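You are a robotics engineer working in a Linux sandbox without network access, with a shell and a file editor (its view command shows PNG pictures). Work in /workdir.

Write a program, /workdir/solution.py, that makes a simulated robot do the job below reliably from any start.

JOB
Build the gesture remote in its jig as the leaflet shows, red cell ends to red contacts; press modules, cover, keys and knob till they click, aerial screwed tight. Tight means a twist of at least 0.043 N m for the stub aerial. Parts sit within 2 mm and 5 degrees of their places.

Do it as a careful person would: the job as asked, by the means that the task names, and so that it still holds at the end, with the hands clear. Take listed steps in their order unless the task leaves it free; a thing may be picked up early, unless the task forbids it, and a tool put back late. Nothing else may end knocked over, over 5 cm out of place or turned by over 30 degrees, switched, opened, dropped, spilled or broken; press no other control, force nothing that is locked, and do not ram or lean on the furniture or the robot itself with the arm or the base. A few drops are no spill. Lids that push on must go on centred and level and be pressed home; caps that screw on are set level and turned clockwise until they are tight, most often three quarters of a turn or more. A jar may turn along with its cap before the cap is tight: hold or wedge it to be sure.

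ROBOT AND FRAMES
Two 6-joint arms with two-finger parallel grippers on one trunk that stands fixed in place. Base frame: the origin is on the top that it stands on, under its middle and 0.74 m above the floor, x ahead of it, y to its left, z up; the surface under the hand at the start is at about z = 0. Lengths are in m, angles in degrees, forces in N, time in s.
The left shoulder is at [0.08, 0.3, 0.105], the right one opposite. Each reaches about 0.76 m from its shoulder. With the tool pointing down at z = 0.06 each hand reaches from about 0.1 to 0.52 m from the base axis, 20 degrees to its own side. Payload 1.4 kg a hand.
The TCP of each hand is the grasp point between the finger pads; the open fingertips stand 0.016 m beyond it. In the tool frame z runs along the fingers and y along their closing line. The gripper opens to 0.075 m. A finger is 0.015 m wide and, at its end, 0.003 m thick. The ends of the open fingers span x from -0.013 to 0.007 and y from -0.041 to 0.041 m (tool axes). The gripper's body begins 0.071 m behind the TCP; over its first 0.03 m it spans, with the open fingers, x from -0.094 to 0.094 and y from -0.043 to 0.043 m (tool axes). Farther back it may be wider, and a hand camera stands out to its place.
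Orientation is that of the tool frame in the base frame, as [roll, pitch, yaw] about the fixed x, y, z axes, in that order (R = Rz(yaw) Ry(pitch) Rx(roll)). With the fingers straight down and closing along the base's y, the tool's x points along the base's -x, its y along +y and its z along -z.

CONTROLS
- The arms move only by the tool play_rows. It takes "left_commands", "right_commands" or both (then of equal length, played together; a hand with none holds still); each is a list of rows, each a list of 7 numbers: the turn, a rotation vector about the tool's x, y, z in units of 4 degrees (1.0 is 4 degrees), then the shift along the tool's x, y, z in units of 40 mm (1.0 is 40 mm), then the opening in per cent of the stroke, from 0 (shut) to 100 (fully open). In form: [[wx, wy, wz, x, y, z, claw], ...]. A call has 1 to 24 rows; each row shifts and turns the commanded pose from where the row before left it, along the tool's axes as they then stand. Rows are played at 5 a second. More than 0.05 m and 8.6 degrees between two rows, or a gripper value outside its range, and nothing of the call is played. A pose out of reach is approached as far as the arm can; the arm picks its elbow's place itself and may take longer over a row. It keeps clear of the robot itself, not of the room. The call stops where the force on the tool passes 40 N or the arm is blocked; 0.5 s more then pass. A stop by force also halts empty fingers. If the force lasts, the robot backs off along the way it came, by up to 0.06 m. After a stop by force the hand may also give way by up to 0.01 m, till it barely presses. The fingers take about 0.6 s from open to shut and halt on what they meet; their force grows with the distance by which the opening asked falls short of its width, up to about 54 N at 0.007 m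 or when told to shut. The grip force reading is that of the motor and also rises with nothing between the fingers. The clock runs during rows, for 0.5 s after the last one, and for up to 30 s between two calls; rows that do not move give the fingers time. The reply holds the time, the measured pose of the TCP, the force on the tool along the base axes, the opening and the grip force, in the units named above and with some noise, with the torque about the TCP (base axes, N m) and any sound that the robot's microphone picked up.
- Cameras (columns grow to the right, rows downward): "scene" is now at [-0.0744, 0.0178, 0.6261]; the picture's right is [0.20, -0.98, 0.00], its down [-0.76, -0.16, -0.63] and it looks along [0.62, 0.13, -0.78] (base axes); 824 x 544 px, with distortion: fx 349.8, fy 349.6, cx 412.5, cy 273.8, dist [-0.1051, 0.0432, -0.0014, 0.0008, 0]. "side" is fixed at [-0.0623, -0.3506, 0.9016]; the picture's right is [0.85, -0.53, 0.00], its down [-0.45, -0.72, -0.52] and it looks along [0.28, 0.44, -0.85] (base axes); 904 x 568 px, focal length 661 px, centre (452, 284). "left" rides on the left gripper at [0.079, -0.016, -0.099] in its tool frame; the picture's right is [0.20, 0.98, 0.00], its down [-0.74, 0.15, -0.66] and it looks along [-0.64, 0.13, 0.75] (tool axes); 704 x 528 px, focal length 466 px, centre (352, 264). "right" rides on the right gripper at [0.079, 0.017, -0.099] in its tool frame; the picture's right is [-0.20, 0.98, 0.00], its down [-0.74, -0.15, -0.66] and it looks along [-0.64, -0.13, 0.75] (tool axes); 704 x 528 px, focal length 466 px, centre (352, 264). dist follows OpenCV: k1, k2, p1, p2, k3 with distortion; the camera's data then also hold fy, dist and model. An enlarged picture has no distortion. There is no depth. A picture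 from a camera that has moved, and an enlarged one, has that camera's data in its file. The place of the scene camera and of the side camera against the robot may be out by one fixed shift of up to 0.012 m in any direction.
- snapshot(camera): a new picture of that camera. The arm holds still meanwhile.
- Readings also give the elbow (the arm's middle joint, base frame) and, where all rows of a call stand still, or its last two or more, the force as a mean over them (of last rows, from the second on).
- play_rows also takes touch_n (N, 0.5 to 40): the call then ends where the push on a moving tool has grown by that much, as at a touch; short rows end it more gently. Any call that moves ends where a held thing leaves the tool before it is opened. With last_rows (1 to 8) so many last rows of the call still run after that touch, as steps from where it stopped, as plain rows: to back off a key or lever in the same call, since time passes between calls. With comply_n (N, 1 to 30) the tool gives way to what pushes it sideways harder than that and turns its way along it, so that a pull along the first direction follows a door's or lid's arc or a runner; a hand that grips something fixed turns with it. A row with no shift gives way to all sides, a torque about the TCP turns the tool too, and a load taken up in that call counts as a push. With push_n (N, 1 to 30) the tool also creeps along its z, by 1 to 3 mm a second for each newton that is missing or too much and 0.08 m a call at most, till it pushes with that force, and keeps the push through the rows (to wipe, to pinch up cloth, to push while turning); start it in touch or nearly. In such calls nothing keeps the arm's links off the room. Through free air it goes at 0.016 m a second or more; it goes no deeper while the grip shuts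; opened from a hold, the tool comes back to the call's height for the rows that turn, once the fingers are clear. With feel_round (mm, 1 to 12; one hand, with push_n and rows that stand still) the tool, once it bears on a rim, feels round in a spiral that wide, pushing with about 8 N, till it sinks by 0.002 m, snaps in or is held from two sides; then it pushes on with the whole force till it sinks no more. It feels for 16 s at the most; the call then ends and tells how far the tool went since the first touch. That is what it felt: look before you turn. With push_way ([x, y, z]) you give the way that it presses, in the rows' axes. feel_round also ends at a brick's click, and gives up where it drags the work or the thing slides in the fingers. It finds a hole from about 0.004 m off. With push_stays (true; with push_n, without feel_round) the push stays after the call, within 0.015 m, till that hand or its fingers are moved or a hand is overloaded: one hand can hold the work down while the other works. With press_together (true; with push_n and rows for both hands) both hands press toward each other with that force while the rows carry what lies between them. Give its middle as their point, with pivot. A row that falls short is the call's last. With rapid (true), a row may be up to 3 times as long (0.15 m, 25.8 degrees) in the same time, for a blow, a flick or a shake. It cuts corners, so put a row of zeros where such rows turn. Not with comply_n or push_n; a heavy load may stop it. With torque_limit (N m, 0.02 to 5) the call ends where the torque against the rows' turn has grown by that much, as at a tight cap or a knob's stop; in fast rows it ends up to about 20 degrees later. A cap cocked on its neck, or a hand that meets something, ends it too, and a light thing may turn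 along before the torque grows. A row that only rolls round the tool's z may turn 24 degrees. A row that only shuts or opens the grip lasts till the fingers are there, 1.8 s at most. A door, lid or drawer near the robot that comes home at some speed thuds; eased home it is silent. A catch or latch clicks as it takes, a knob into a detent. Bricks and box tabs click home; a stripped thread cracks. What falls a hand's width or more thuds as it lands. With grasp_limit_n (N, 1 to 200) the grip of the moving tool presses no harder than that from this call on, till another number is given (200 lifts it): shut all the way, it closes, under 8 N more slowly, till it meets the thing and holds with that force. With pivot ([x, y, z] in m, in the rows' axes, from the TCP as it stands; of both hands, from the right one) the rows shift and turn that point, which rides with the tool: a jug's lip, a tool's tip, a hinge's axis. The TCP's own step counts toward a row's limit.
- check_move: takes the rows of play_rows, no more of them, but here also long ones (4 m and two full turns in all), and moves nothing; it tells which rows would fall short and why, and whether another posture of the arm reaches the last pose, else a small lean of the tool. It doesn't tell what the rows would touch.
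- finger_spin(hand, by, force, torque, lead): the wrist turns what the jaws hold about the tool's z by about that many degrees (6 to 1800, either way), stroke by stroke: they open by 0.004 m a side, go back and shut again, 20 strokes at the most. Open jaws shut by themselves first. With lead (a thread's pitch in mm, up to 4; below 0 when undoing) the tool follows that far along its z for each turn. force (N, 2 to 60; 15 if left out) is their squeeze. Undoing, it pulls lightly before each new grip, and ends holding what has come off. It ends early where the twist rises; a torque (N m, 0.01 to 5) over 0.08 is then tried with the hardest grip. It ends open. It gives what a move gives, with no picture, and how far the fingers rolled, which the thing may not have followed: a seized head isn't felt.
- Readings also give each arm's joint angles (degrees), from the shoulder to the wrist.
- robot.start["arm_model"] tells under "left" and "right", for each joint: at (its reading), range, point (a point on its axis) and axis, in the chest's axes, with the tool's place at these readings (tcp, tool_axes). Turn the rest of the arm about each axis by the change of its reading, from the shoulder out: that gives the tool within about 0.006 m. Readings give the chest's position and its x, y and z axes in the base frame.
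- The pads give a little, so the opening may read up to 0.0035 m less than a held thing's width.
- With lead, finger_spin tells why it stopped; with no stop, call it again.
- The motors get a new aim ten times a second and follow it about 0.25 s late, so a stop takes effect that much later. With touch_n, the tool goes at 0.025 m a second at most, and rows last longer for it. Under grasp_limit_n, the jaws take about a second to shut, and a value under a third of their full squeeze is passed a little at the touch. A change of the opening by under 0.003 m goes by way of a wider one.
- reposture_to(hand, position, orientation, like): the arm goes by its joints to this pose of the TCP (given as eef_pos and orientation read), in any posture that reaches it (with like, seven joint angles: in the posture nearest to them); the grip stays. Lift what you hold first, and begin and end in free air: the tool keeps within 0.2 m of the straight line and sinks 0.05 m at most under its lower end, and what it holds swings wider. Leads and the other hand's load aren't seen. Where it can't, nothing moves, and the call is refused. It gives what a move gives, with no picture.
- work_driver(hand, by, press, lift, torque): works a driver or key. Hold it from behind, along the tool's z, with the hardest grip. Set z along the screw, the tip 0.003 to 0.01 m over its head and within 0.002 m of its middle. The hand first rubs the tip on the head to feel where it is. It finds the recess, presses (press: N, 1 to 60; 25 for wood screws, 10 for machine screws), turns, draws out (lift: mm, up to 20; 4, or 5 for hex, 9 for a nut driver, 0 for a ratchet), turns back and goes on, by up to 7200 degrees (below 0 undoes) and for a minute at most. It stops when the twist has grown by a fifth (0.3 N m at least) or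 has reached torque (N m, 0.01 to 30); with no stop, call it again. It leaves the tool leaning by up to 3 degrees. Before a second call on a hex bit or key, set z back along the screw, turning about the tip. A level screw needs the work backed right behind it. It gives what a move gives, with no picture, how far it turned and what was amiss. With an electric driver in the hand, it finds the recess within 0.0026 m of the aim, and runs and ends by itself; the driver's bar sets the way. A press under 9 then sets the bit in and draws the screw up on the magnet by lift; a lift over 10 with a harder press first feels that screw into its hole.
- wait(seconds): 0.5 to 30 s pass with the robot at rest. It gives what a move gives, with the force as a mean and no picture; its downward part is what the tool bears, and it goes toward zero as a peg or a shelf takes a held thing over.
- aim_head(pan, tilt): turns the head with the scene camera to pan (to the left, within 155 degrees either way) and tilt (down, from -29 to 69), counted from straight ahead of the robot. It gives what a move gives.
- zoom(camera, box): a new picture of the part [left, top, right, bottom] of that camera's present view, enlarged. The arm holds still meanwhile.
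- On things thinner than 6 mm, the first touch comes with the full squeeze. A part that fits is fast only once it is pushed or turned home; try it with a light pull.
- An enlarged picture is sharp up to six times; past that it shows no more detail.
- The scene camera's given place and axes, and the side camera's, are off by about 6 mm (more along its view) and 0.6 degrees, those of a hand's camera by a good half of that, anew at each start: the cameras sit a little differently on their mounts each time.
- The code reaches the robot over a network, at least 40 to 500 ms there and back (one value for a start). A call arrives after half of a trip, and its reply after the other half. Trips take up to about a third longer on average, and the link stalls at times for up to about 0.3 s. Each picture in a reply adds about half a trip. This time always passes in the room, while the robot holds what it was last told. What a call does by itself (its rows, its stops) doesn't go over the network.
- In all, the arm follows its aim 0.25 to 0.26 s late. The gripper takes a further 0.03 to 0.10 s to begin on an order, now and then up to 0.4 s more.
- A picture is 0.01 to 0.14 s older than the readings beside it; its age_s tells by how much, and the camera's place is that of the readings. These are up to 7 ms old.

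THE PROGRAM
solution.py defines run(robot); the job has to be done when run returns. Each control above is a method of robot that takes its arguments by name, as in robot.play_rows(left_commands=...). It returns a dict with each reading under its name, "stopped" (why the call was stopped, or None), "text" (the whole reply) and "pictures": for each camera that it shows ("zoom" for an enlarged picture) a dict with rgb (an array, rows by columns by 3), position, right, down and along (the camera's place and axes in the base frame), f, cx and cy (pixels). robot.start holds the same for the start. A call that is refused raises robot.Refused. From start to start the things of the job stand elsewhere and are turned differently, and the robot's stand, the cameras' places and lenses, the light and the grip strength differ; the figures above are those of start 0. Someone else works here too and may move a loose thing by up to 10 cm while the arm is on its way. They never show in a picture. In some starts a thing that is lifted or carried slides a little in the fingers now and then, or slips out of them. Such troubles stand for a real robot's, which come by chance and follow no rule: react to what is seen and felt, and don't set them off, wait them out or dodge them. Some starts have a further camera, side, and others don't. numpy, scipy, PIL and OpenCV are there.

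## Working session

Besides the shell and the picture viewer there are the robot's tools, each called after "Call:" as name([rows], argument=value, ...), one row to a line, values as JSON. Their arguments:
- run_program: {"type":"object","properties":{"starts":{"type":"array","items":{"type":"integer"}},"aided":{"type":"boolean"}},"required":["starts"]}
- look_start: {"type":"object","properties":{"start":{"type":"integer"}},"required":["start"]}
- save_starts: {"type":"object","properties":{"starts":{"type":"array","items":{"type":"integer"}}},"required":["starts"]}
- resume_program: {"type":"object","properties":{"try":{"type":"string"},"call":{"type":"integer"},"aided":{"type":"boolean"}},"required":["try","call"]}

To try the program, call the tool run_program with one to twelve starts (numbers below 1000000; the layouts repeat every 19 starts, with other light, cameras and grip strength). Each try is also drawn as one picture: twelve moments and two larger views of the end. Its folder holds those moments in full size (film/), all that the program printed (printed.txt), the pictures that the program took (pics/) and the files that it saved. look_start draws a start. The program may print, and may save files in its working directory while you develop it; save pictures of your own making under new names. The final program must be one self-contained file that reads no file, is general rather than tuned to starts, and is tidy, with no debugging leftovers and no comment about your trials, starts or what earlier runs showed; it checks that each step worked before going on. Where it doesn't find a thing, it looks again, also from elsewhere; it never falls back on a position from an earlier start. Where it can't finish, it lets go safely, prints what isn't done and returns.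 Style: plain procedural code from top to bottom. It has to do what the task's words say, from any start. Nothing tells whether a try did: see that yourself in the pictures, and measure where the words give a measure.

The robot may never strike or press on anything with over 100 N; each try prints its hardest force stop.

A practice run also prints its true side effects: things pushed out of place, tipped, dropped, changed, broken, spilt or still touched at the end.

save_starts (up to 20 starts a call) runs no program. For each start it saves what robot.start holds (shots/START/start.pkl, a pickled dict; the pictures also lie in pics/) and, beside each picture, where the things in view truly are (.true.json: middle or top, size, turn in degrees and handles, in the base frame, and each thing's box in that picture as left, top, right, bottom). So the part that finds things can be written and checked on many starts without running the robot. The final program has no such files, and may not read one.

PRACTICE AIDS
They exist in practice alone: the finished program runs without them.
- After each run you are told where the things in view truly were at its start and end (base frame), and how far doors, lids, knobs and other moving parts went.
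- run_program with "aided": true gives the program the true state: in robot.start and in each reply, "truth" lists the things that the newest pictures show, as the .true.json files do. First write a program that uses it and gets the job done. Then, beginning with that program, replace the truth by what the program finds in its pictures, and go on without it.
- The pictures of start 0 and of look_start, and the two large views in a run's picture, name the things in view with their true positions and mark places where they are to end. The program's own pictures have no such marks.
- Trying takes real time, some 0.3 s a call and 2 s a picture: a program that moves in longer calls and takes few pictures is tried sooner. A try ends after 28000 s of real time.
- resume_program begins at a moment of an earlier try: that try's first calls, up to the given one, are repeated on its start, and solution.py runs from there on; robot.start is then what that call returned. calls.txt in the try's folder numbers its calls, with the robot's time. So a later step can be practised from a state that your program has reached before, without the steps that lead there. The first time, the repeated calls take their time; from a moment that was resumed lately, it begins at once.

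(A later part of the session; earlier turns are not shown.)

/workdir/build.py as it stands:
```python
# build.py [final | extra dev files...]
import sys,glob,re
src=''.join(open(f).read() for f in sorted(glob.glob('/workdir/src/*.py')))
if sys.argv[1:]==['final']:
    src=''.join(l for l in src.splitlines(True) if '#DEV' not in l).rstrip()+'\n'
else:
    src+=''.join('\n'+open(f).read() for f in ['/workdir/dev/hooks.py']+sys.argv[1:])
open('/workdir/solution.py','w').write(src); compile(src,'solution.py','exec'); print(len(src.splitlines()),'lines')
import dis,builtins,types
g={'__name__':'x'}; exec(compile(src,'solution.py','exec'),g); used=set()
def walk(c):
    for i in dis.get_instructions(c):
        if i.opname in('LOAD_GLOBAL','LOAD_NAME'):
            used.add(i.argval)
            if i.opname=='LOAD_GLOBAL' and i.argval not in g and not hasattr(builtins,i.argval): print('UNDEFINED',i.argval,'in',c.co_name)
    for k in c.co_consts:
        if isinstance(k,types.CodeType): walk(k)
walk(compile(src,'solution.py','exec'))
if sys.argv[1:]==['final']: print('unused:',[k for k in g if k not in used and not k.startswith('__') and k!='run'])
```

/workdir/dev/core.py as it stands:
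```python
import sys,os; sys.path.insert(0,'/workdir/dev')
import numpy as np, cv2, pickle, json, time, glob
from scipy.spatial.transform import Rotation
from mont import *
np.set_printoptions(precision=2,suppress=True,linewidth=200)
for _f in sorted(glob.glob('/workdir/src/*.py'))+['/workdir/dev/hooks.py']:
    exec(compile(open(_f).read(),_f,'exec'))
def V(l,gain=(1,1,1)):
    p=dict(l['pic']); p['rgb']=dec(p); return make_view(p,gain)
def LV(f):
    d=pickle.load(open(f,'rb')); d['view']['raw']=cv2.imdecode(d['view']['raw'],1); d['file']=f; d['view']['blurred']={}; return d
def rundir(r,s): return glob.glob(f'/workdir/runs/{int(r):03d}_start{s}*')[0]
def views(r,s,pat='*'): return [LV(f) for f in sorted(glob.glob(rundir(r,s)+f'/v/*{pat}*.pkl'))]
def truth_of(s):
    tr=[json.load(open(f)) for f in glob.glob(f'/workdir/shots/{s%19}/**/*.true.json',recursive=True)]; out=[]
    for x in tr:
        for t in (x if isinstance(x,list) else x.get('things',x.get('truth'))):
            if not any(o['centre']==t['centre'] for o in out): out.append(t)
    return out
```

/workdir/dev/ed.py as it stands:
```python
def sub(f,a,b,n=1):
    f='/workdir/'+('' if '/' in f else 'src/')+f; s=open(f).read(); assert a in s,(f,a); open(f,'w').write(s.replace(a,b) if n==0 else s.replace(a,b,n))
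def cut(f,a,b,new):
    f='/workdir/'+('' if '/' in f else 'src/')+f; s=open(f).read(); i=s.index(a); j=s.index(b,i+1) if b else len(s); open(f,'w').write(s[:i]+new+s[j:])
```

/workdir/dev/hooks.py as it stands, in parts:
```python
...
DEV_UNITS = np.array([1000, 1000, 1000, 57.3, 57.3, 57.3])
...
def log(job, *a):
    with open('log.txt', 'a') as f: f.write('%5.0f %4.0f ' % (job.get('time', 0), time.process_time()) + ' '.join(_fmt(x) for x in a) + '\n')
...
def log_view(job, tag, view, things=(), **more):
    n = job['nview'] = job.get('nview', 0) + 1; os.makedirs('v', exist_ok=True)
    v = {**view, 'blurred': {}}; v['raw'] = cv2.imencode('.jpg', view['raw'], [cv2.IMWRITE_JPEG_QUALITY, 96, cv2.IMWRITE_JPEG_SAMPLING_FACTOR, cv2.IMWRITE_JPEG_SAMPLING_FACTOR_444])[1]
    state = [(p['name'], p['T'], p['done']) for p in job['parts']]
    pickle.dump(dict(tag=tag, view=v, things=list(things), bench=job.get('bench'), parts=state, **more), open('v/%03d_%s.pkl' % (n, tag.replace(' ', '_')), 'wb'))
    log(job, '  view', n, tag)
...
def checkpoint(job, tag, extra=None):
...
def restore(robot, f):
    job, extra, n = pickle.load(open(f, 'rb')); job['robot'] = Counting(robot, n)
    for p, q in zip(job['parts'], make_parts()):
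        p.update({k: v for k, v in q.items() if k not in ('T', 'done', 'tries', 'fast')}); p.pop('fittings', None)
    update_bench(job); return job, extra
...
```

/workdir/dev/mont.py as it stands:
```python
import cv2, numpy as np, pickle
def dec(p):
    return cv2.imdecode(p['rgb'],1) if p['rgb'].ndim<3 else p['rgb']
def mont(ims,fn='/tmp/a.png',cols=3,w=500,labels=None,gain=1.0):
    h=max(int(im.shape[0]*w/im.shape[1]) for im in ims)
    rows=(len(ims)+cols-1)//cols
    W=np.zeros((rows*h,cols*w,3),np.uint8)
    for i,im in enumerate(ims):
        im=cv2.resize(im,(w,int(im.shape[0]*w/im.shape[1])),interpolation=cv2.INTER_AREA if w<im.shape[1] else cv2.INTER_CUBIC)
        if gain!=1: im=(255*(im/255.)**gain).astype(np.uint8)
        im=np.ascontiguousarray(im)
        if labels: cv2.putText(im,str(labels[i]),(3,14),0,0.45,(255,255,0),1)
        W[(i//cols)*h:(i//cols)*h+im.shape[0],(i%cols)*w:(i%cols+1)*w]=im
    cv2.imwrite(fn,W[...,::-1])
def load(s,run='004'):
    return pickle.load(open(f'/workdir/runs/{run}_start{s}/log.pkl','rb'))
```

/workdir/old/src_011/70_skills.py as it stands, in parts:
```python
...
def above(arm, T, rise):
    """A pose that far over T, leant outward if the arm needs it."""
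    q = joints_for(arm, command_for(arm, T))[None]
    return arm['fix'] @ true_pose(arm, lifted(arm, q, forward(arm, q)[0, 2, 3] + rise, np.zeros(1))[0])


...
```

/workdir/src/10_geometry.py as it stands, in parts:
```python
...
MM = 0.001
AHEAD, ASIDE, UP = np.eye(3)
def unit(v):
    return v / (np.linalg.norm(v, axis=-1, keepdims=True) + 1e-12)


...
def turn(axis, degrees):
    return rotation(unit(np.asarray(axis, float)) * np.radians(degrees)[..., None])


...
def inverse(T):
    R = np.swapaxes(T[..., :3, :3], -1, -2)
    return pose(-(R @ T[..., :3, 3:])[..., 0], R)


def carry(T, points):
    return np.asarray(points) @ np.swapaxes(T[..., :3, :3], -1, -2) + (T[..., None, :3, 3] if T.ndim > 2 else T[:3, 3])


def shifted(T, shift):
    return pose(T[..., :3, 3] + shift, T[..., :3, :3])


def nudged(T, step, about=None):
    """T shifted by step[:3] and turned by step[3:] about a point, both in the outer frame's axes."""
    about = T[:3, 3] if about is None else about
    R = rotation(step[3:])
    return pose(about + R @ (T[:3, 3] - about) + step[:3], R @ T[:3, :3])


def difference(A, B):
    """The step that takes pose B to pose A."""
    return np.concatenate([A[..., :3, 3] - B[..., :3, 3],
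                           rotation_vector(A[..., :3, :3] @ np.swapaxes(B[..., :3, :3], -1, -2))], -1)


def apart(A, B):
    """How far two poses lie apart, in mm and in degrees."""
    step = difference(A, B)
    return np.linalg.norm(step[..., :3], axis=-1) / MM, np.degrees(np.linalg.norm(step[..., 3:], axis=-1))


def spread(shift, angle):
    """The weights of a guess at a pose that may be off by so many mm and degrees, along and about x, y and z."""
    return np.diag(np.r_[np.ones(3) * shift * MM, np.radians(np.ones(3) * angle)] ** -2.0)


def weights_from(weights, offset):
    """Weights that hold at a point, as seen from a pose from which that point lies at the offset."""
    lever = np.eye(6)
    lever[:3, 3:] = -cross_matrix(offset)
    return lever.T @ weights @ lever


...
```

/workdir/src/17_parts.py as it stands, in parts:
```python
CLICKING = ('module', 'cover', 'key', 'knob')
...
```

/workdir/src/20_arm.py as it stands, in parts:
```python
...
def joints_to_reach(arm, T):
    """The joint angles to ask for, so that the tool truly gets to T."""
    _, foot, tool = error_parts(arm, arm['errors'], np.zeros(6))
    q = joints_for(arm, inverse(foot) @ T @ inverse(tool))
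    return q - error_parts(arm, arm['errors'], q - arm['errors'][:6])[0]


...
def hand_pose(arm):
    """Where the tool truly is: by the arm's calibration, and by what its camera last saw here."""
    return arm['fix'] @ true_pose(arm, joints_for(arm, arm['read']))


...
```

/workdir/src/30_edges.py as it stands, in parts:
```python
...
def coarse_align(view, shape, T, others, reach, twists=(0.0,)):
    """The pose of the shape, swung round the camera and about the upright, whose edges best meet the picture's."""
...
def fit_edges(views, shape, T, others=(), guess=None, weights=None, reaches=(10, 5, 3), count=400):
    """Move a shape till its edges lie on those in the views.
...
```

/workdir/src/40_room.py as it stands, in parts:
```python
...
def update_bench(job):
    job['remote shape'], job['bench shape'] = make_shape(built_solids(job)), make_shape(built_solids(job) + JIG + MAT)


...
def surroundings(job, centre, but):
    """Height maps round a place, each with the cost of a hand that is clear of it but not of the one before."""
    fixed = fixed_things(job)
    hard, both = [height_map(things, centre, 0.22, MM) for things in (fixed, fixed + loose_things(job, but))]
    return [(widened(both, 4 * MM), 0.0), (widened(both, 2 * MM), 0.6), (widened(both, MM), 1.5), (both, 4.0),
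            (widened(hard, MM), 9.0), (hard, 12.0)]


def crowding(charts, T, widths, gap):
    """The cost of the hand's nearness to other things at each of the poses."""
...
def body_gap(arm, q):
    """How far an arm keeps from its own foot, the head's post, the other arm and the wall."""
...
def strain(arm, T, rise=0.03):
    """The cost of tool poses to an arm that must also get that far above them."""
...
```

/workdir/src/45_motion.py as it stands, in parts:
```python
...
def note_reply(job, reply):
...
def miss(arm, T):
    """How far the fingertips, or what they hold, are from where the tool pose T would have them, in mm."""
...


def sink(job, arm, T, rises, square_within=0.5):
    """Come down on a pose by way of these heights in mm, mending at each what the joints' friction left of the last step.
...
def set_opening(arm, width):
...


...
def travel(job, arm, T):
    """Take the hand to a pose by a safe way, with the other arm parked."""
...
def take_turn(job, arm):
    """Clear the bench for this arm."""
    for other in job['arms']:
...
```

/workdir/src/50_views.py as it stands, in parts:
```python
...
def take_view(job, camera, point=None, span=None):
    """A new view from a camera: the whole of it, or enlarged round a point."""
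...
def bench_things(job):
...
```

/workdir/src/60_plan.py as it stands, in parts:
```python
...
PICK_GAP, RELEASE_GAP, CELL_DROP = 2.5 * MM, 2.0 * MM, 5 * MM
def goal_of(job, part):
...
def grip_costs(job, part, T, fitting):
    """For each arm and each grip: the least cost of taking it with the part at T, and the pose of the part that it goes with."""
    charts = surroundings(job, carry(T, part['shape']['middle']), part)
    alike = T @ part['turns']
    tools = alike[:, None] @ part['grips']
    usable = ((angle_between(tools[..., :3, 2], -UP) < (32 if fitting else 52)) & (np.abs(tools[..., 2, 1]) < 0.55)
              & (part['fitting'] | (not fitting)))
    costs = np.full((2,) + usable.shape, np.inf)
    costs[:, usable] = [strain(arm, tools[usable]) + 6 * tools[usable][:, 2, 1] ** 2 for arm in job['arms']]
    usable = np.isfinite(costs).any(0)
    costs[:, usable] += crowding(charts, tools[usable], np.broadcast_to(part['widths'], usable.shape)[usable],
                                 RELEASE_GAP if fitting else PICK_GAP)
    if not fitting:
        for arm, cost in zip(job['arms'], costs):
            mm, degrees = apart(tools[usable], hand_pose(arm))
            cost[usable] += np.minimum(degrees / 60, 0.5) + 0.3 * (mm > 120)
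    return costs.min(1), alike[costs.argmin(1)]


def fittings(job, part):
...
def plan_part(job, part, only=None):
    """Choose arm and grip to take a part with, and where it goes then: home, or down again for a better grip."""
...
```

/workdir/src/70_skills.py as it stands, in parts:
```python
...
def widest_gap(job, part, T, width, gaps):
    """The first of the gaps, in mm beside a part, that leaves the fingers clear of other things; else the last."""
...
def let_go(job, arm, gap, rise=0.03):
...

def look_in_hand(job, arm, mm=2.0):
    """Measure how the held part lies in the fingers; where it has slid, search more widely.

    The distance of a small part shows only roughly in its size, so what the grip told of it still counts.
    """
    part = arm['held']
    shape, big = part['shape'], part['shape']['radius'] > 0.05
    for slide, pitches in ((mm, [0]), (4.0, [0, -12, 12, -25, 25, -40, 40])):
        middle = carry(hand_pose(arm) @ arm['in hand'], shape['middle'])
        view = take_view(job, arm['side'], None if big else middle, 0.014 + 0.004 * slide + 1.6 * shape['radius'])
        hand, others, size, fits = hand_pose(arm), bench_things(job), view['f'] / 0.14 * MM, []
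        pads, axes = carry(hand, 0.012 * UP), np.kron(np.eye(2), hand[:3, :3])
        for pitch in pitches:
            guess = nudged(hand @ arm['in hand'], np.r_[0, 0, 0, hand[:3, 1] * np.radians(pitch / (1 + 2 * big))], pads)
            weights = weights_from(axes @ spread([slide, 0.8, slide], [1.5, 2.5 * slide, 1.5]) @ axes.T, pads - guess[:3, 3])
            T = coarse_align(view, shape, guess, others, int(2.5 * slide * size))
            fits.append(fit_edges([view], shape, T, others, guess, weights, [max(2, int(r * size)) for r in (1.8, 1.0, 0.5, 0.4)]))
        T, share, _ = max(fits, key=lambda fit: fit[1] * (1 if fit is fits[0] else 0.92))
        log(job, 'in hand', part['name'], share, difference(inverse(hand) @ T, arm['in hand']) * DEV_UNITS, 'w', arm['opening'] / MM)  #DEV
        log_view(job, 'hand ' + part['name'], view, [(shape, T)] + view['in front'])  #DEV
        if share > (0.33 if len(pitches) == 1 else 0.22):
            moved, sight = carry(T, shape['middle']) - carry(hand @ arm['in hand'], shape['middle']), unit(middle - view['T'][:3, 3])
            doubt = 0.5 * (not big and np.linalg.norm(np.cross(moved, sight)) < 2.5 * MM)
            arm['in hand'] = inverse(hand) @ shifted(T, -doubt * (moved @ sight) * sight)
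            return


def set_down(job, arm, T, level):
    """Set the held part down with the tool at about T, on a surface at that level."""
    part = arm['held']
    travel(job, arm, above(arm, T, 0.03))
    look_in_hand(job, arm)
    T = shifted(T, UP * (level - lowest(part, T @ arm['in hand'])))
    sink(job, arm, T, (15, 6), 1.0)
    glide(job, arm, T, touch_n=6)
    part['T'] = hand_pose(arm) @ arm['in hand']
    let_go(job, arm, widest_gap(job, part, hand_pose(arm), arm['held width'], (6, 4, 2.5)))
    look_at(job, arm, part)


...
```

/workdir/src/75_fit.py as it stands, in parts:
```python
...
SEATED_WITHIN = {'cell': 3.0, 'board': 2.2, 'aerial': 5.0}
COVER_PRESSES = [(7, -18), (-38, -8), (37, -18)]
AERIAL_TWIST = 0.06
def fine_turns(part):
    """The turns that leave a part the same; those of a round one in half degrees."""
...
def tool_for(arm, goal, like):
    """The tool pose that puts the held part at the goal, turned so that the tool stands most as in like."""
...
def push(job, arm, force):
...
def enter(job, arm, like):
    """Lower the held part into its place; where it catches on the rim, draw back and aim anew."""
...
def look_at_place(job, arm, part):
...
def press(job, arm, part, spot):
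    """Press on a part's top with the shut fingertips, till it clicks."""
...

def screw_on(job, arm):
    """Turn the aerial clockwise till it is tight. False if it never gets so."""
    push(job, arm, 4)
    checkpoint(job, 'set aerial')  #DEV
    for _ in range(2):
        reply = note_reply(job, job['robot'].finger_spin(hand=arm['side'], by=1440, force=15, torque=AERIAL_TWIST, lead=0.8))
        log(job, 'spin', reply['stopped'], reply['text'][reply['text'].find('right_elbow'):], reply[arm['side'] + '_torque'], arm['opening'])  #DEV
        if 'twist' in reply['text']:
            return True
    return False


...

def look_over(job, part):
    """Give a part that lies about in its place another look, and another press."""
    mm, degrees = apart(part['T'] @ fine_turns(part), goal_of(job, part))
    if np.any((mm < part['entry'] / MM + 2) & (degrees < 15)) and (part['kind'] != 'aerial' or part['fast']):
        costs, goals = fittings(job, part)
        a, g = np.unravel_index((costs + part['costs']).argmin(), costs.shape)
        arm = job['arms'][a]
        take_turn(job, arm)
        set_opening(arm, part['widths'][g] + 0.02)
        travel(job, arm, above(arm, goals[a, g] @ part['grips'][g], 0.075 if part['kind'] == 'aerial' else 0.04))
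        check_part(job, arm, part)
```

View /tmp/a.png

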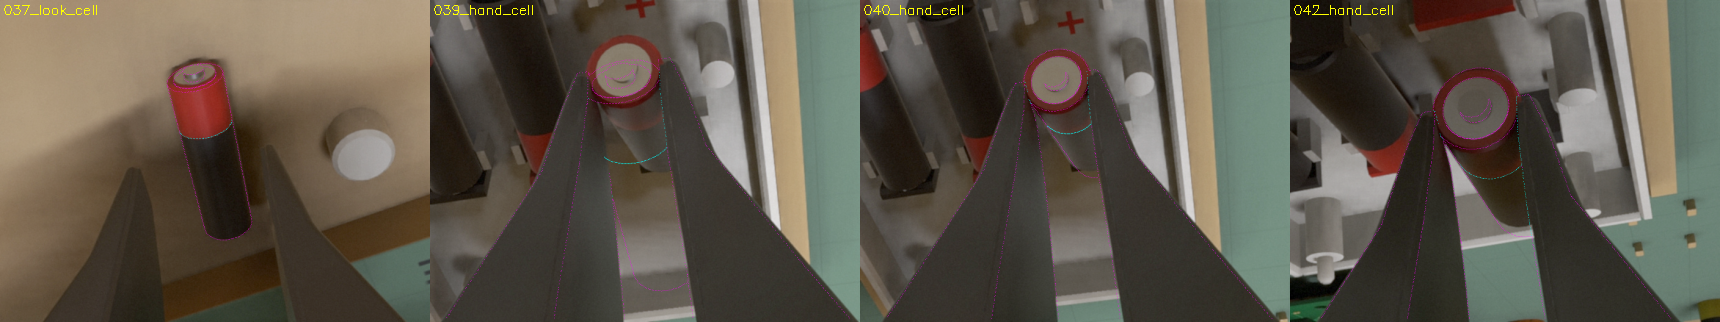

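```bash
cd /workdir; cat > /tmp/e.py <<'EOF'
import sys; sys.path.insert(0,'dev')
from ed import *
cut('70_skills.py', "def look_in_hand(", "def set_down(", '''def look_in_hand(job, arm, mm=2.0):
    """Measure how the held part lies in the fingers; where it may have slid, search more widely.

    The distance of a small part shows only roughly in its size, so what the grip told of it still counts.
    """
    part = arm['held']
    shape, big = part['shape'], part['shape']['radius'] > 0.05
    middle = carry(hand_pose(arm) @ arm['in hand'], shape['middle'])
    view = take_view(job, arm['side'], None if big else middle, 0.028 + 1.6 * shape['radius'])
    hand, others, size, fits = hand_pose(arm), bench_things(job), view['f'] / 0.14 * MM, []
    pads, axes = carry(hand, 0.012 * UP), np.kron(np.eye(2), hand[:3, :3])
    for slide, pitch in [(mm, 0)] + [(4.0, pitch) for pitch in (0, -12, 12, -25, 25, -40, 40)]:
        if not fits or fits[0][1] < 0.45:
            guess = nudged(hand @ arm['in hand'], np.r_[0, 0, 0, hand[:3, 1] * np.radians(pitch / (1 + 2 * big))], pads)
            weights = weights_from(axes @ spread([slide, 0.8, slide], [1.5, 2 * slide, 1.5]) @ axes.T, pads - guess[:3, 3])
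            T = coarse_align(view, shape, guess, others, int(2.5 * slide * size))
            fits.append(fit_edges([view], shape, T, others, guess, weights, [max(2, int(r * size)) for r in (1.8, 1.0, 0.5, 0.4)]))
    T, share, _ = max(fits, key=lambda fit: fit[1] * (1 if fit is fits[0] else 0.8))
    log(job, 'in hand', part['name'], share, difference(inverse(hand) @ T, arm['in hand']) * DEV_UNITS, 'w', arm['opening'] / MM, np.array([100 * fit[1] for fit in fits[:8 * (len(fits) > 1)]]))  #DEV
    log_view(job, 'hand ' + part['name'], view, [(shape, T)] + view['in front'])  #DEV
    if share > 0.22:
        moved, sight = carry(T, shape['middle']) - carry(hand @ arm['in hand'], shape['middle']), unit(middle - view['T'][:3, 3])
        doubt = 0.5 * (not big and np.linalg.norm(np.cross(moved, sight)) < 2.5 * MM)
        arm['in hand'] = inverse(hand) @ shifted(T, -doubt * (moved @ sight) * sight)


''')
cut('75_fit.py', "def screw_on(", None, '''def screw_on(job, arm, part):
    """Turn the aerial clockwise till it is tight, and let go of it."""
    part['T'], arm['held'] = goal_of(job, part), None
    checkpoint(job, 'set aerial')  #DEV
    for _ in range(3):
        reply = note_reply(job, job['robot'].finger_spin(hand=arm['side'], by=1440, force=15, torque=AERIAL_TWIST, lead=0.8))
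        log(job, 'spin', reply['stopped'], reply['text'][reply['text'].find('right_elbow') + 36:].replace('\\n', ' | '), reply[arm['side'] + '_torque'], reply[arm['side'] + '_joint angles'], arm['opening'] / MM)  #DEV
        if reply['stopped']:
            break
    part['fast'] = 'twist' in str(reply['stopped'])
    let_go(job, arm, 0.02, 0.075)


def check_part(job, arm, part):
    """Look whether a part sits in its place, pressing it home if it has yet to click; mark it as done if it does."""
    kind, off = part['kind'], look_at_place(job, arm, part)
    for spot in COVER_PRESSES if kind == 'cover' else [(0, 0)] if kind in CLICKING else []:
        if not part['fast'] and off < part['entry'] / MM + 3:
            press(job, arm, part, spot)
            off = look_at_place(job, arm, part)
    part['done'] = off < SEATED_WITHIN[kind] if kind in ('cell', 'board') else part['fast']
    log(job, 'DONE' if part['done'] else 'NOT YET', part['name'], 'fast', part['fast'], 'off', off)  #DEV
    update_bench(job)
    return off


def fit_part(job, arm, like):
    """Set the held part in its place, make it fast, let go and check it."""
    part = arm['held']
    kind = part['kind']
    enter(job, arm, like)
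    for force in (7, 11, 16) if kind in CLICKING else [] if kind == 'cell' else [4]:
        if not part['fast']:
            push(job, arm, force)
            log(job, 'pushed', force, miss(arm, tool_for(arm, goal_of(job, part), like)), part['fast'])  #DEV
    if kind == 'aerial':
        screw_on(job, arm, part)
    else:
        part['T'], gap = goal_of(job, part), widest_gap(job, part, hand_pose(arm), arm['held width'], (5, 4, 3, 2.5, 2))
        log(job, 'release gap', gap / MM)  #DEV
        let_go(job, arm, gap)
    check_part(job, arm, part)


def look_over(job, part):
    """Give a part that lies about in its place another look and another press or turn. False if it must come out again."""
    mm, degrees = apart(part['T'] @ fine_turns(part), goal_of(job, part))
    if not np.any((mm < part['entry'] / MM + 2) & (degrees < 15)):
        return False
    costs, goals = fittings(job, part)
    a, g = np.unravel_index((costs + part['costs']).argmin(), costs.shape)
    arm, tool = job['arms'][a], goals[a, g] @ part['grips'][g]
    take_turn(job, arm)
    set_opening(arm, part['widths'][g] + 0.014)
    travel(job, arm, above(arm, tool, 0.07 if part['kind'] == 'aerial' else 0.04))
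    if check_part(job, arm, part) < SEATED_WITHIN['aerial'] and part['kind'] == 'aerial':
        arm['held width'] = part['widths'][g]
        sink(job, arm, tool, (55, 40, 25, 12, 5, 2), 0.8)
        screw_on(job, arm, part)
        check_part(job, arm, part)
        return True
    return part['done']


''')
sub('90_run.py', """    look_over(job, part)
    if part['done']:
        return
""", """    if look_over(job, part):
        return
""")
sub('60_plan.py', """    if not fitting:
        for arm, cost in zip(job['arms'], costs):
""", """    if fitting and part['kind'] == 'aerial':
        for arm, cost in zip(job['arms'], costs):
            roll = np.nan_to_num(np.degrees(joints_to_reach(arm, tools[usable])[:, 5]))
            cost[usable] += np.clip((roll + 10) / 40, 0, None) ** 2
    if not fitting:
        for arm, cost in zip(job['arms'], costs):
""")
EOF
python /tmp/e.py; python build.py; cat > /tmp/t.py <<'EOF'
import sys; sys.path.insert(0,'/workdir/dev')
from core import *
class R: start={}; Refused=Exception
for s,cp in ((27,'0631_after_knob'),(37,None)):
    f=glob.glob(f'runs/016_start{s}/cp/*after_knob*')[0]
    job,_=restore(R,f); p=job['parts'][-1]
    costs,goals=fittings(job,p)
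    for a,arm in enumerate(job['arms']):
        g=(costs[a]+p['costs']).argmin(); T=goals[a,g]@p['grips'][g]
        print(s,arm['side'],costs[a,g],np.degrees(joints_to_reach(arm,T)))
    plan=plan_part(job,p); print(plan['arm']['side'],plan['cost'],plan['home'])
EOF
python /tmp/t.py
```

```text
2260 lines
27 left inf [-49.81    nan    nan    nan   2.79  42.93]
27 right 0.7939323741425844 [  41.07   28.17   77.22   76.78   -1.26 -106.83]
left 4.542803271565658 False
37 left inf [-45.57  58.44  25.49  98.72   2.77  40.06]
37 right 8.05989874277763 [36.71 35.68 64.97 78.19  0.09 94.66]
left 15.889851588856729 False
```

```bash
cd /workdir; cat > /tmp/t.py <<'EOF'
import sys; sys.path.insert(0,'/workdir/dev')
from core import *
class R: start={}; Refused=Exception
for s in (27,37):
    f=glob.glob(f'runs/016_start{s}/cp/*after_knob*')[0]
    job,_=restore(R,f); p=job['parts'][-1]; arm=job['arms'][1]
    T=goal_of(job,p)@p['turns']@p['grips'][0]
    q=joints_to_reach(arm,T); q2=joints_to_reach(arm,shifted(T,0.03*UP)); st=strain(arm,T); charts=surroundings(job,T[0,:3,3],p)
    cr=crowding(charts,T,np.full(24,0.013),RELEASE_GAP)
    for i in np.argsort(q[:,5]):
        if abs(q[i,5])<2.1: print(s,np.degrees(q[i]).round(),'up',np.degrees(q2[i,3]).round(),'gap %.3f'%body_gap(arm,q[i]),'strain %.1f'%st[i],cr[i])
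    print(goal_of(job,p)[:3,3])
EOF
python /tmp/t.py
```

```text
27 [  41.   28.   77.   77.   -1. -107.] up 84.0 gap 0.196 strain 0.8 0.0
27 [ 41.  31.  73.  78.  -1. -92.] up 85.0 gap 0.195 strain 1.1 0.0
27 [ 41.  34.  69.  80.  -1. -77.] up 87.0 gap 0.197 strain inf 0.0
27 [ 41.  37.  64.  81.  -1. -62.] up 89.0 gap 0.200 strain inf 0.0
27 [ 40.  39.  60.  83.  -1. -48.] up 91.0 gap 0.173 strain inf 0.0
27 [ 39.  42.  56.  85.  -1. -34.] up 93.0 gap 0.147 strain inf 0.0
27 [ 38.  43.  53.  86.  -1. -20.] up 95.0 gap 0.126 strain inf 0.0
27 [36. 44. 51. 86. -1. -7.] up 95.0 gap 0.115 strain inf 0.0
27 [35. 44. 51. 86. -1.  7.] up 95.0 gap 0.115 strain inf 0.0
27 [33. 43. 53. 86. -1. 20.] up 95.0 gap 0.127 strain inf 0.0
27 [32. 42. 56. 85. -1. 34.] up 93.0 gap 0.148 strain inf 0.0
27 [31. 39. 60. 83. -1. 48.] up 91.0 gap 0.174 strain inf 0.0
27 [30. 37. 64. 81. -1. 62.] up 89.0 gap 0.200 strain inf 0.0
27 [30. 34. 68. 80. -1. 77.] up 87.0 gap 0.197 strain inf 0.0
27 [29. 31. 73. 78. -1. 92.] up 85.0 gap 0.196 strain 1.1 0.0
27 [ 30.  28.  77.  77.  -1. 107.] up 84.0 gap 0.197 strain 0.8 0.0
[ 0.38 -0.05  0.06]
37 [  48.   33.   70.   77.    1. -120.] up 84.0 gap 0.197 strain inf 0.0
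37 [  48.   36.   65.   79.    1. -104.] up 87.0 gap 0.195 strain inf 0.0
37 [ 48.  39.  59.  81.   0. -89.] up 89.0 gap 0.195 strain inf 0.0
37 [ 48.  43.  54.  84.   0. -74.] up 92.0 gap 0.197 strain inf 0.0
37 [ 47.  46.  47.  86.   0. -60.] up 96.0 gap 0.198 strain inf 0.0
37 [ 46.  50.  41.  89.   0. -46.] up 104.0 gap 0.171 strain inf 0.0
37 [ 45.  53.  35.  92.  -0. -32.] up nan gap 0.143 strain inf 0.0
37 [ 44.  56.  30.  94.  -0. -18.] up nan gap 0.122 strain inf 0.0
37 [42. 57. 28. 95. -0. -5.] up nan gap 0.112 strain inf 0.0
37 [41. 56. 30. 94. -0.  9.] up nan gap 0.115 strain inf 0.0
37 [40. 53. 35. 91. -0. 23.] up nan gap 0.131 strain inf 0.0
37 [39. 50. 41. 89. -0. 37.] up 103.0 gap 0.155 strain inf 0.0
37 [38. 46. 47. 86. -0. 51.] up 96.0 gap 0.184 strain inf 0.0
37 [37. 42. 54. 83. -0. 65.] up 91.0 gap 0.206 strain inf 0.0
37 [37. 39. 60. 80. -0. 80.] up 88.0 gap 0.205 strain inf 0.0
37 [37. 36. 65. 78.  0. 95.] up 86.0 gap 0.205 strain 1.2 0.0
37 [ 37.  33.  70.  76.   0. 110.] up 84.0 gap 0.206 strain 0.8 0.0
[ 0.39 -0.01  0.06]
```

```bash
cd /workdir; ls; wc -l src/*; cat src/40_room* src/60_plan*
```

```text
build.py
dev
lg
old
pics
runs
shots
solution.py
src
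start0
    13 src/00_head.py
   168 src/10_geometry.py
    83 src/15_things.py
    90 src/17_parts.py
   119 src/20_arm.py
    50 src/25_colours.py
   210 src/30_edges.py
   154 src/40_room.py
   182 src/45_motion.py
   202 src/50_views.py
   317 src/55_find.py
   159 src/60_plan.py
   134 src/70_skills.py
   207 src/75_fit.py
    95 src/90_run.py
  2183 total
# ---------------------------------------------------------------- what stands in the hands' way

def built_solids(job):
    """What can be seen of the remote as far as it is built, in its own frame."""
    done = [part for part in job['parts'] if part['done']]
    kinds = [part['kind'] for part in done]
    if 'cover' in kinds:
        solids, hidden = set_at(place_at(0, 0, BOARD_SEAT), STEMS), ('cell', 'board', 'module')
    else:
        solids, hidden = ([], ('cell',)) if 'board' in kinds else (TRAY_INSIDE, ())
    return TRAY + solids + [solid for part in done if part['kind'] not in hidden for solid in set_at(part['place'], part['solids'])]


def update_bench(job):
    job['remote shape'], job['bench shape'] = make_shape(built_solids(job)), make_shape(built_solids(job) + JIG + MAT)


def loose_things(job, but=None):
    return [(part['shape'], part['T']) for part in job['parts']
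            if part['T'] is not None and not part['done'] and part is not but]


def fixed_things(job):
    feet = [cone('black', *(arm['foot'][:2] + arm['errors'][6:8]) / MM, 0, 130, 90) for arm in job['arms']]
    posts = feet + [cone('black', 0, 0, 0, 40, 100), cone('black', 0, 0, 0, 600, 50)]
    return [(job['bench shape'], job['bench']), (make_shape(PEGS + RAILS + LEAFLET + WALL), job['bench']), (make_shape(posts), np.eye(4))]


def within_mat(job, points):
    """How far points lie inside the mat's edge, in m."""
    right, away, _ = np.moveaxis(carry(inverse(job['bench']), points), -1, 0)
    return np.minimum(0.34 - np.abs(right), 0.16 - np.abs(away - 0.015))


def on_table(job, point):
    right, away, _ = carry(inverse(job['bench']), point) / MM
    return TABLE_ENDS[0] < right < TABLE_ENDS[1] and away < 200 and point[0] > 0.02


def height_map(things, centre, half, step):
    """The heights of the things' tops on a square grid."""
    corner, size = centre[:2] - half, int(2 * half / step) + 1
    heights, outlines = np.zeros((size, size), np.float32), []
    for shape, T in things:
        points = carry(T, shape['corners'])
        cells = np.round((points[:, :2] - corner) / step * 16).astype(np.int32)
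        outlines += [(points[ring, 2].max(), cells[ring]) for ring in shape['rings']]
    for top, cells in sorted(outlines, key=lambda outline: outline[0]):
        cv2.fillConvexPoly(heights, cv2.convexHull(cells), float(top), shift=4)
    return {'corner': corner, 'step': step, 'heights': heights}


def widened(chart, margin):
    size = 2 * int(round(margin / chart['step'])) + 1
    return {**chart, 'heights': cv2.dilate(chart['heights'], cv2.getStructuringElement(cv2.MORPH_ELLIPSE, (size, size)))}


def heights_at(chart, points):
    cells = np.clip(((points[..., :2] - chart['corner']) / chart['step'] + 0.5).astype(int), 0, len(chart['heights']) - 1)
    return chart['heights'][cells[..., 1], cells[..., 0]]


def hand_outline():
    """Points on the hand in its own frame, with how far each moves out with the held width and with the gap beside it."""
    points = []
    for z, least, thick in [(15.5, -4, 2), (12.5, -7, 2.8), (9, -10, 3.6), (4, -14.5, 4.5), (-2, -20, 5.4), (-10, -27, 6.5),
                            (-22, -37.5, 11), (-38, -52, 17.5), (-57, -85, 26)]:
        for side in (-1, 1):
            along = np.linspace(least, 7, int(np.ceil((7 - least) / (5 if z > -12 else 15))) + 1)
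            points += [(x, side * thick, z, side, side) for x in along]
            points += [(x, side * 0.7, z, side, side * out) for x in (along if z > 15 else (least, 7)) for out in (0, 0.7)]
    points += [(x, y, -58, 0, 0) for x in (-85, -60, -30, 0) for y in (-42, -20, 0, 20, 42)]
    points += [(x, y, z, 0, 0) for x, z in [(72, -90), (100, -100)] for y in (-32, -10, 10, 32)]
    points += [(x, y, -170, 0, 0) for x in (-80, -10) for y in (-40, 40)]
    return np.array(points) * [MM, MM, MM, 1, 1]


HAND = hand_outline()


def hand_points(T, width, gap):
    sideways = HAND[:, 3] * np.asarray(width)[..., None] / 2 + HAND[:, 4] * gap
    return carry(T, HAND[:, :3]) + sideways[..., None] * T[..., None, :3, 1]


def surroundings(job, centre, but):
    """Height maps round a place, each with the cost of a hand that is clear of it but not of the one before."""
    fixed = fixed_things(job)
    hard, both = [height_map(things, centre, 0.22, MM) for things in (fixed, fixed + loose_things(job, but))]
    return [(widened(both, 4 * MM), 0.0), (widened(both, 2 * MM), 0.6), (widened(both, MM), 1.5), (both, 4.0),
            (widened(hard, MM), 9.0), (hard, 12.0)]


def crowding(charts, T, widths, gap):
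    """The cost of the hand's nearness to other things at each of the poses."""
    cost = np.full(len(T), np.inf)
    for first in range(0, len(T), 1500):
        which = np.arange(first, min(first + 1500, len(T)))
        points = hand_points(T[which], widths[which], gap)
        for chart, price in charts:
            clear = (points[..., 2] > heights_at(chart, points) + 1.2 * MM).all(1)
            cost[which[clear]] = price
            which, points = which[~clear], points[~clear]
    return cost


def arm_balls(arm, q):
    """The centres of balls that cover an arm, from its foot to its hand."""
    shoulder, elbow, wrist, centre = np.moveaxis(arm_points(arm, q), -2, 0)
    links = [a + (b - a) * share for a, b in ((shoulder, elbow), (elbow, wrist)) for share in (0.25, 0.5, 0.75, 1.0)]
    hand = np.array([[-44, 0, -120], [-44, -30, -75], [-44, 30, -75], [-30, 0, -35], [80, 0, -100]]) * MM
    foot = np.broadcast_to(arm['foot'] + 0.04 * UP, shoulder.shape)
    return np.concatenate([np.stack([foot, shoulder] + links + [centre], -2), carry(forward(arm, q), hand)], -2)


BALL_RADII = np.array([48, 45, 40, 40, 50, 60, 45, 35, 35, 42, 50, 38, 42, 42, 30, 26]) * MM
POST_BALLS = np.array([[-0.15 * z, 0, z, 0.025 if z else 0.06] for z in np.arange(0, 0.6, 0.04)])


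def body_gap(arm, q):
    """How far an arm keeps from its own foot, the head's post, the other arm and the wall."""
    balls = arm_balls(arm, q).astype(np.float32)
    others = np.linalg.norm(balls[..., 3:, None, :] - arm['keep off'][:, :3].astype(np.float32), axis=-1) - arm['keep off'][:, 3]
    own = np.linalg.norm(balls[..., 11:, None, :] - balls[..., None, :5, :], axis=-1) - BALL_RADII[:5]
    return np.minimum.reduce([(others.min(-1) - BALL_RADII[3:]).min(-1), (own.min(-1) - BALL_RADII[11:]).min(-1) + 0.015,
                              (arm['wall'] - balls[..., 1] - BALL_RADII).min(-1)])


def rest_pose(arm, swing):
    return tool_pose(arm['foot'] + turn(UP, swing * arm['outward']) @ [0.33, 0, 0.2], swing * arm['outward'], 15)


def mark_out(job):
    """Choose how far aside each arm rests, and note what the other must then keep off."""
    for arm in job['arms']:
        arm['wall'], arm['keep off'] = carry(job['bench'], [TABLE_ENDS[0] * MM, 0, 0])[1] - 0.015, POST_BALLS
        swings = np.arange(-10, 101, 5)
        clear = np.array([body_gap(arm, joints_for(arm, rest_pose(arm, swing))) > 0.025 for swing in swings])
        arm['rest'] = swings[max(np.cumprod(clear).sum() - 1, 0)]
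    for arm, other in zip(job['arms'], job['arms'][::-1]):
        arm['keep off'] = np.r_[POST_BALLS, np.c_[arm_balls(other, joints_for(other, rest_pose(other, other['rest']))), BALL_RADII]]


def strain(arm, T, rise=0.03):
    """The cost of tool poses to an arm that must also get that far above them."""
    q = joints_to_reach(arm, np.stack([T, shifted(T, rise * UP)]))
    room, elbow = joint_room(q).min(0), np.nan_to_num(np.degrees(q[..., 2]).min(0))
    gap = np.full(room.shape, -1.0)
    gap[room > 1] = body_gap(arm, q[0][room > 1])
    cost = ((angle_between(T[..., :3, 2], -UP) / 28) ** 2 + 1.5 * np.clip(1 - room / 7, 0, None)
            + np.clip(45 - elbow, 0, None) / 12 + 5 * np.clip(1 - gap / 0.04, 0, None) ** 2)
    return np.where(gap > 0, cost, np.inf)


# ---------------------------------------------------------------- choosing grips

PICK_GAP, RELEASE_GAP, CELL_DROP = 2.5 * MM, 2.0 * MM, 5 * MM


def goal_of(job, part):
    return job['bench'] @ part['place']


def release_pose(job, part):
    """Where a part is let go: a cell a little over its cradle, which has no room for fingers; all else in its place."""
    return shifted(goal_of(job, part), CELL_DROP * (part['kind'] == 'cell') * UP)


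def levelled(part, T):
    """The same pose of a round part, turned about its axis so that its y lies level."""
    if len(part['turns']) < 12:
        return T
    axis = unit(rotation_vector(part['turns'][1, :3, :3]))
    trials = T @ pose(R=turn(axis, np.arange(360.0)))
    return trials[trials[:, 2, 2 if part['kind'] == 'cell' else 0].argmax()] if abs(T[2, :3] @ axis) < 0.9 else T


def grip_costs(job, part, T, fitting):
    """For each arm and each grip: the least cost of taking it with the part at T, and the pose of the part that it goes with."""
    charts = surroundings(job, carry(T, part['shape']['middle']), part)
    alike = T @ part['turns']
    tools = alike[:, None] @ part['grips']
    usable = ((angle_between(tools[..., :3, 2], -UP) < (32 if fitting else 52)) & (np.abs(tools[..., 2, 1]) < 0.55)
              & (part['fitting'] | (not fitting)))
    costs = np.full((2,) + usable.shape, np.inf)
    costs[:, usable] = [strain(arm, tools[usable]) + 6 * tools[usable][:, 2, 1] ** 2 for arm in job['arms']]
    usable = np.isfinite(costs).any(0)
    costs[:, usable] += crowding(charts, tools[usable], np.broadcast_to(part['widths'], usable.shape)[usable],
                                 RELEASE_GAP if fitting else PICK_GAP)
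    if fitting and part['kind'] == 'aerial':
        for arm, cost in zip(job['arms'], costs):
            roll = np.nan_to_num(np.degrees(joints_to_reach(arm, tools[usable])[:, 5]))
            cost[usable] += np.clip((roll + 10) / 40, 0, None) ** 2
    if not fitting:
        for arm, cost in zip(job['arms'], costs):
            mm, degrees = apart(tools[usable], hand_pose(arm))
            cost[usable] += np.minimum(degrees / 60, 0.5) + 0.3 * (mm > 120)
    return costs.min(1), alike[costs.argmin(1)]


def fittings(job, part):
    if 'fittings' not in part:
        part['fittings'] = grip_costs(job, part, release_pose(job, part), True)
    return part['fittings']


def free_spots(job, part, arms):
    """Places on the mat or the table with room to put a part down, handy for the arms; and the headings that fit there."""
    shape, centre = part['shape'], np.array([0.3, 0.0])
    chart = widened(height_map(fixed_things(job) + loose_things(job, part), centre, 0.55, 0.004), 0.008)
    spots = np.stack(np.meshgrid(np.arange(0.12, 0.5, 0.015), np.arange(-0.4, 0.41, 0.015), [0.0]), -1).reshape(-1, 3)
    inside = within_mat(job, spots) / MM
    spots[:, 2] = np.where(inside > 0, MAT_TOP, 0.0)
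    reach = sum(((np.linalg.norm(spots - arm['foot'], axis=1) - 0.3) / 0.08) ** 2 for arm in arms) + 1.0 * (inside < 0)
    spots, reach = spots[np.abs(inside) > 28], reach[np.abs(inside) > 28]
    found = []
    for margin in (0.03, 0.018, 0.008):
        if shape['radius'] < 0.05:
            half = np.array([1, 1]) * (shape['radius'] + margin)
        else:
            half = shape['high'][:2] + margin / 3
        footprint = np.stack(np.meshgrid(*[np.linspace(-h, h, int(h / 0.006) + 2) for h in half], [0.0]), -1).reshape(-1, 3)
        footprint = footprint[np.linalg.norm(footprint, axis=1) <= (half[0] if shape['radius'] < 0.05 else 1)]
        footprints = carry(turns_about(UP, 24 if shape['radius'] >= 0.05 else 1), footprint)
        for index in np.argsort(reach)[:500]:
            if all(np.linalg.norm(spots[index] - other[0]) > 0.035 for other in found):
                fits = (heights_at(chart, footprints + spots[index]) < spots[index, 2] + 0.5 * MM).all(1)
                if fits.any():
                    found.append((spots[index], np.resize(fits, 24), (0.03 - margin) * 60))
                    if len(found) % 3 == 0:
                        break
    return found


def tipping(part, up):
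    """For the upward directions in a part's frame: how far it would topple, and how far from upright it would then lie."""
    rests = carry(part['turns'], part['rests'])
    if len(part['turns']) > 12:
        axis = unit(rotation_vector(part['turns'][1, :3, :3]))
        off = np.abs(angle_between(up, axis)[..., None] - angle_between(part['rests'], axis))
    else:
        off = angle_between(up[..., None, None, :], rests).min(-2)
    return off.min(-1), angle_between(part['rests'], UP)[off.argmin(-1)]


def put_downs(part, picks):
    """The best ways to set a part down level with the fingers, as near upright as can be: cost, grip, pitch, height, tilt."""
    grip, pitch = [a.ravel() for a in np.meshgrid(np.flatnonzero(np.isfinite(picks)), np.arange(-50, 51, 5.0))]
    tools = tool_pose(np.zeros(3), 0, pitch)
    parts = tools @ inverse(part['grips'][grip])
    topple, tilt = tipping(part, parts[:, 2, :3])
    keep = topple <= {'key': 26, 'knob': 31, 'module': 16, 'cell': 26}.get(part['kind'], 2)
    grip, pitch, tools, parts, topple, tilt = [a[keep] for a in (grip, pitch, tools, parts, topple, tilt)]
    resting = -carry(parts, part['shape']['corners'])[..., 2].min(1)
    height = np.maximum(resting, 1.5 * MM - carry(tools, HAND[:, :3])[..., 2].min(1))
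    cost = (picks[grip] + part['costs'][grip] + (topple / 14) ** 2 + (height - resting) / MM + (pitch / 35) ** 2
            + np.where(tilt > 1, 6 + tilt / 12, 0))
    cost[height - resting > (3.5 if part['kind'] != 'aerial' else 0.5) * MM] = np.inf
    chosen, kinds = [], set()
    for i in np.argsort(cost):
        kind = (pitch[i] // 10, tilt[i], tuple(np.round(part['grips'][grip[i], :3, 1])))
        if np.isfinite(cost[i]) and kind not in kinds and len(chosen) < 10:
            kinds.add(kind)
            chosen.append((cost[i] - (pitch[i] / 35) ** 2, grip[i], pitch[i], height[i], tilt[i]))
    return chosen


def onward_cost(job, part, T, places):
    """The cost of fitting a part from each of the upright poses, leaving aside what lies near it."""
    best = np.full(len(T), np.inf)
    for arm, costs in zip(job['arms'], places + part['costs']):
        grips = [g for g in np.argsort(costs)[:12] if np.isfinite(costs[g])]
        if grips:
            tools = (T[:, None] @ part['turns'][::max(1, len(part['turns']) // 4)])[:, :, None] @ part['grips'][grips]
            best = np.minimum(best, (strain(arm, tools) + costs[grips]).min((1, 2)))
    return best


def plan_part(job, part, only=None):
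    """Choose arm and grip to take a part with, and where it goes then: home, or down again for a better grip."""
    (places, goals), (picks, poses) = fittings(job, part), grip_costs(job, part, levelled(part, part['T']), False)
    picks[[only is not None and arm is not only for arm in job['arms']]] += 5
    costs = picks + 1.5 * places + part['costs']
    a, g = np.unravel_index(costs.argmin(), costs.shape)
    best = {'cost': costs[a, g], 'arm': job['arms'][a], 'grip': g, 'from': poses[a, g], 'to': goals[a, g], 'home': True}
    fitter = job['arms'][places.min(1).argmin()]
    for a, arm in enumerate(job['arms']):
        if best['cost'] < picks[a].min() + 1.5 * places.min() + 3:
            continue
        ways = put_downs(part, picks[a])
        for spot, fits, squeeze in free_spots(job, part, [arm, fitter]) if ways else []:
            charts = surroundings(job, spot, part)
            for cost, g, pitch, height, tilt in ways:
                tools = tool_pose(spot + height * UP, np.arange(0, 360, 15.0), pitch)
                tools[:, :2, 3] += spot[:2] - carry(tools @ inverse(part['grips'][g]), part['shape']['middle'][None])[:, 0, :2]
                laid = tools @ inverse(part['grips'][g])
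                costs = cost + 3 + squeeze + strain(arm, tools) + crowding(charts, tools, np.full(24, part['widths'][g]), PICK_GAP)
                costs[~fits[np.round(heading(laid[:, :3, 0]) / 15).astype(int) % 24]] = np.inf
                if costs.min() > best['cost']:
                    continue
                if tilt < 1:
                    righted = pose(laid[:, :3, 3], np.array([turn_between(T[:3, 2], UP) @ T[:3, :3] for T in laid]))
                    costs += onward_cost(job, part, righted, 1.5 * places)
                else:
                    costs += 1.5 * places.min() + 3 * (tools[:, :3, 0] @ unit(spot - arm['foot'])) ** 2
                if costs.min() < best['cost']:
                    best = {'cost': costs.min(), 'arm': arm, 'grip': g, 'from': poses[a, g], 'to': laid[costs.argmin()],
                            'home': False}
    if not np.isfinite(best['cost']):
        raise RuntimeError('no way to grip the %s' % part['name'])
    return best
```

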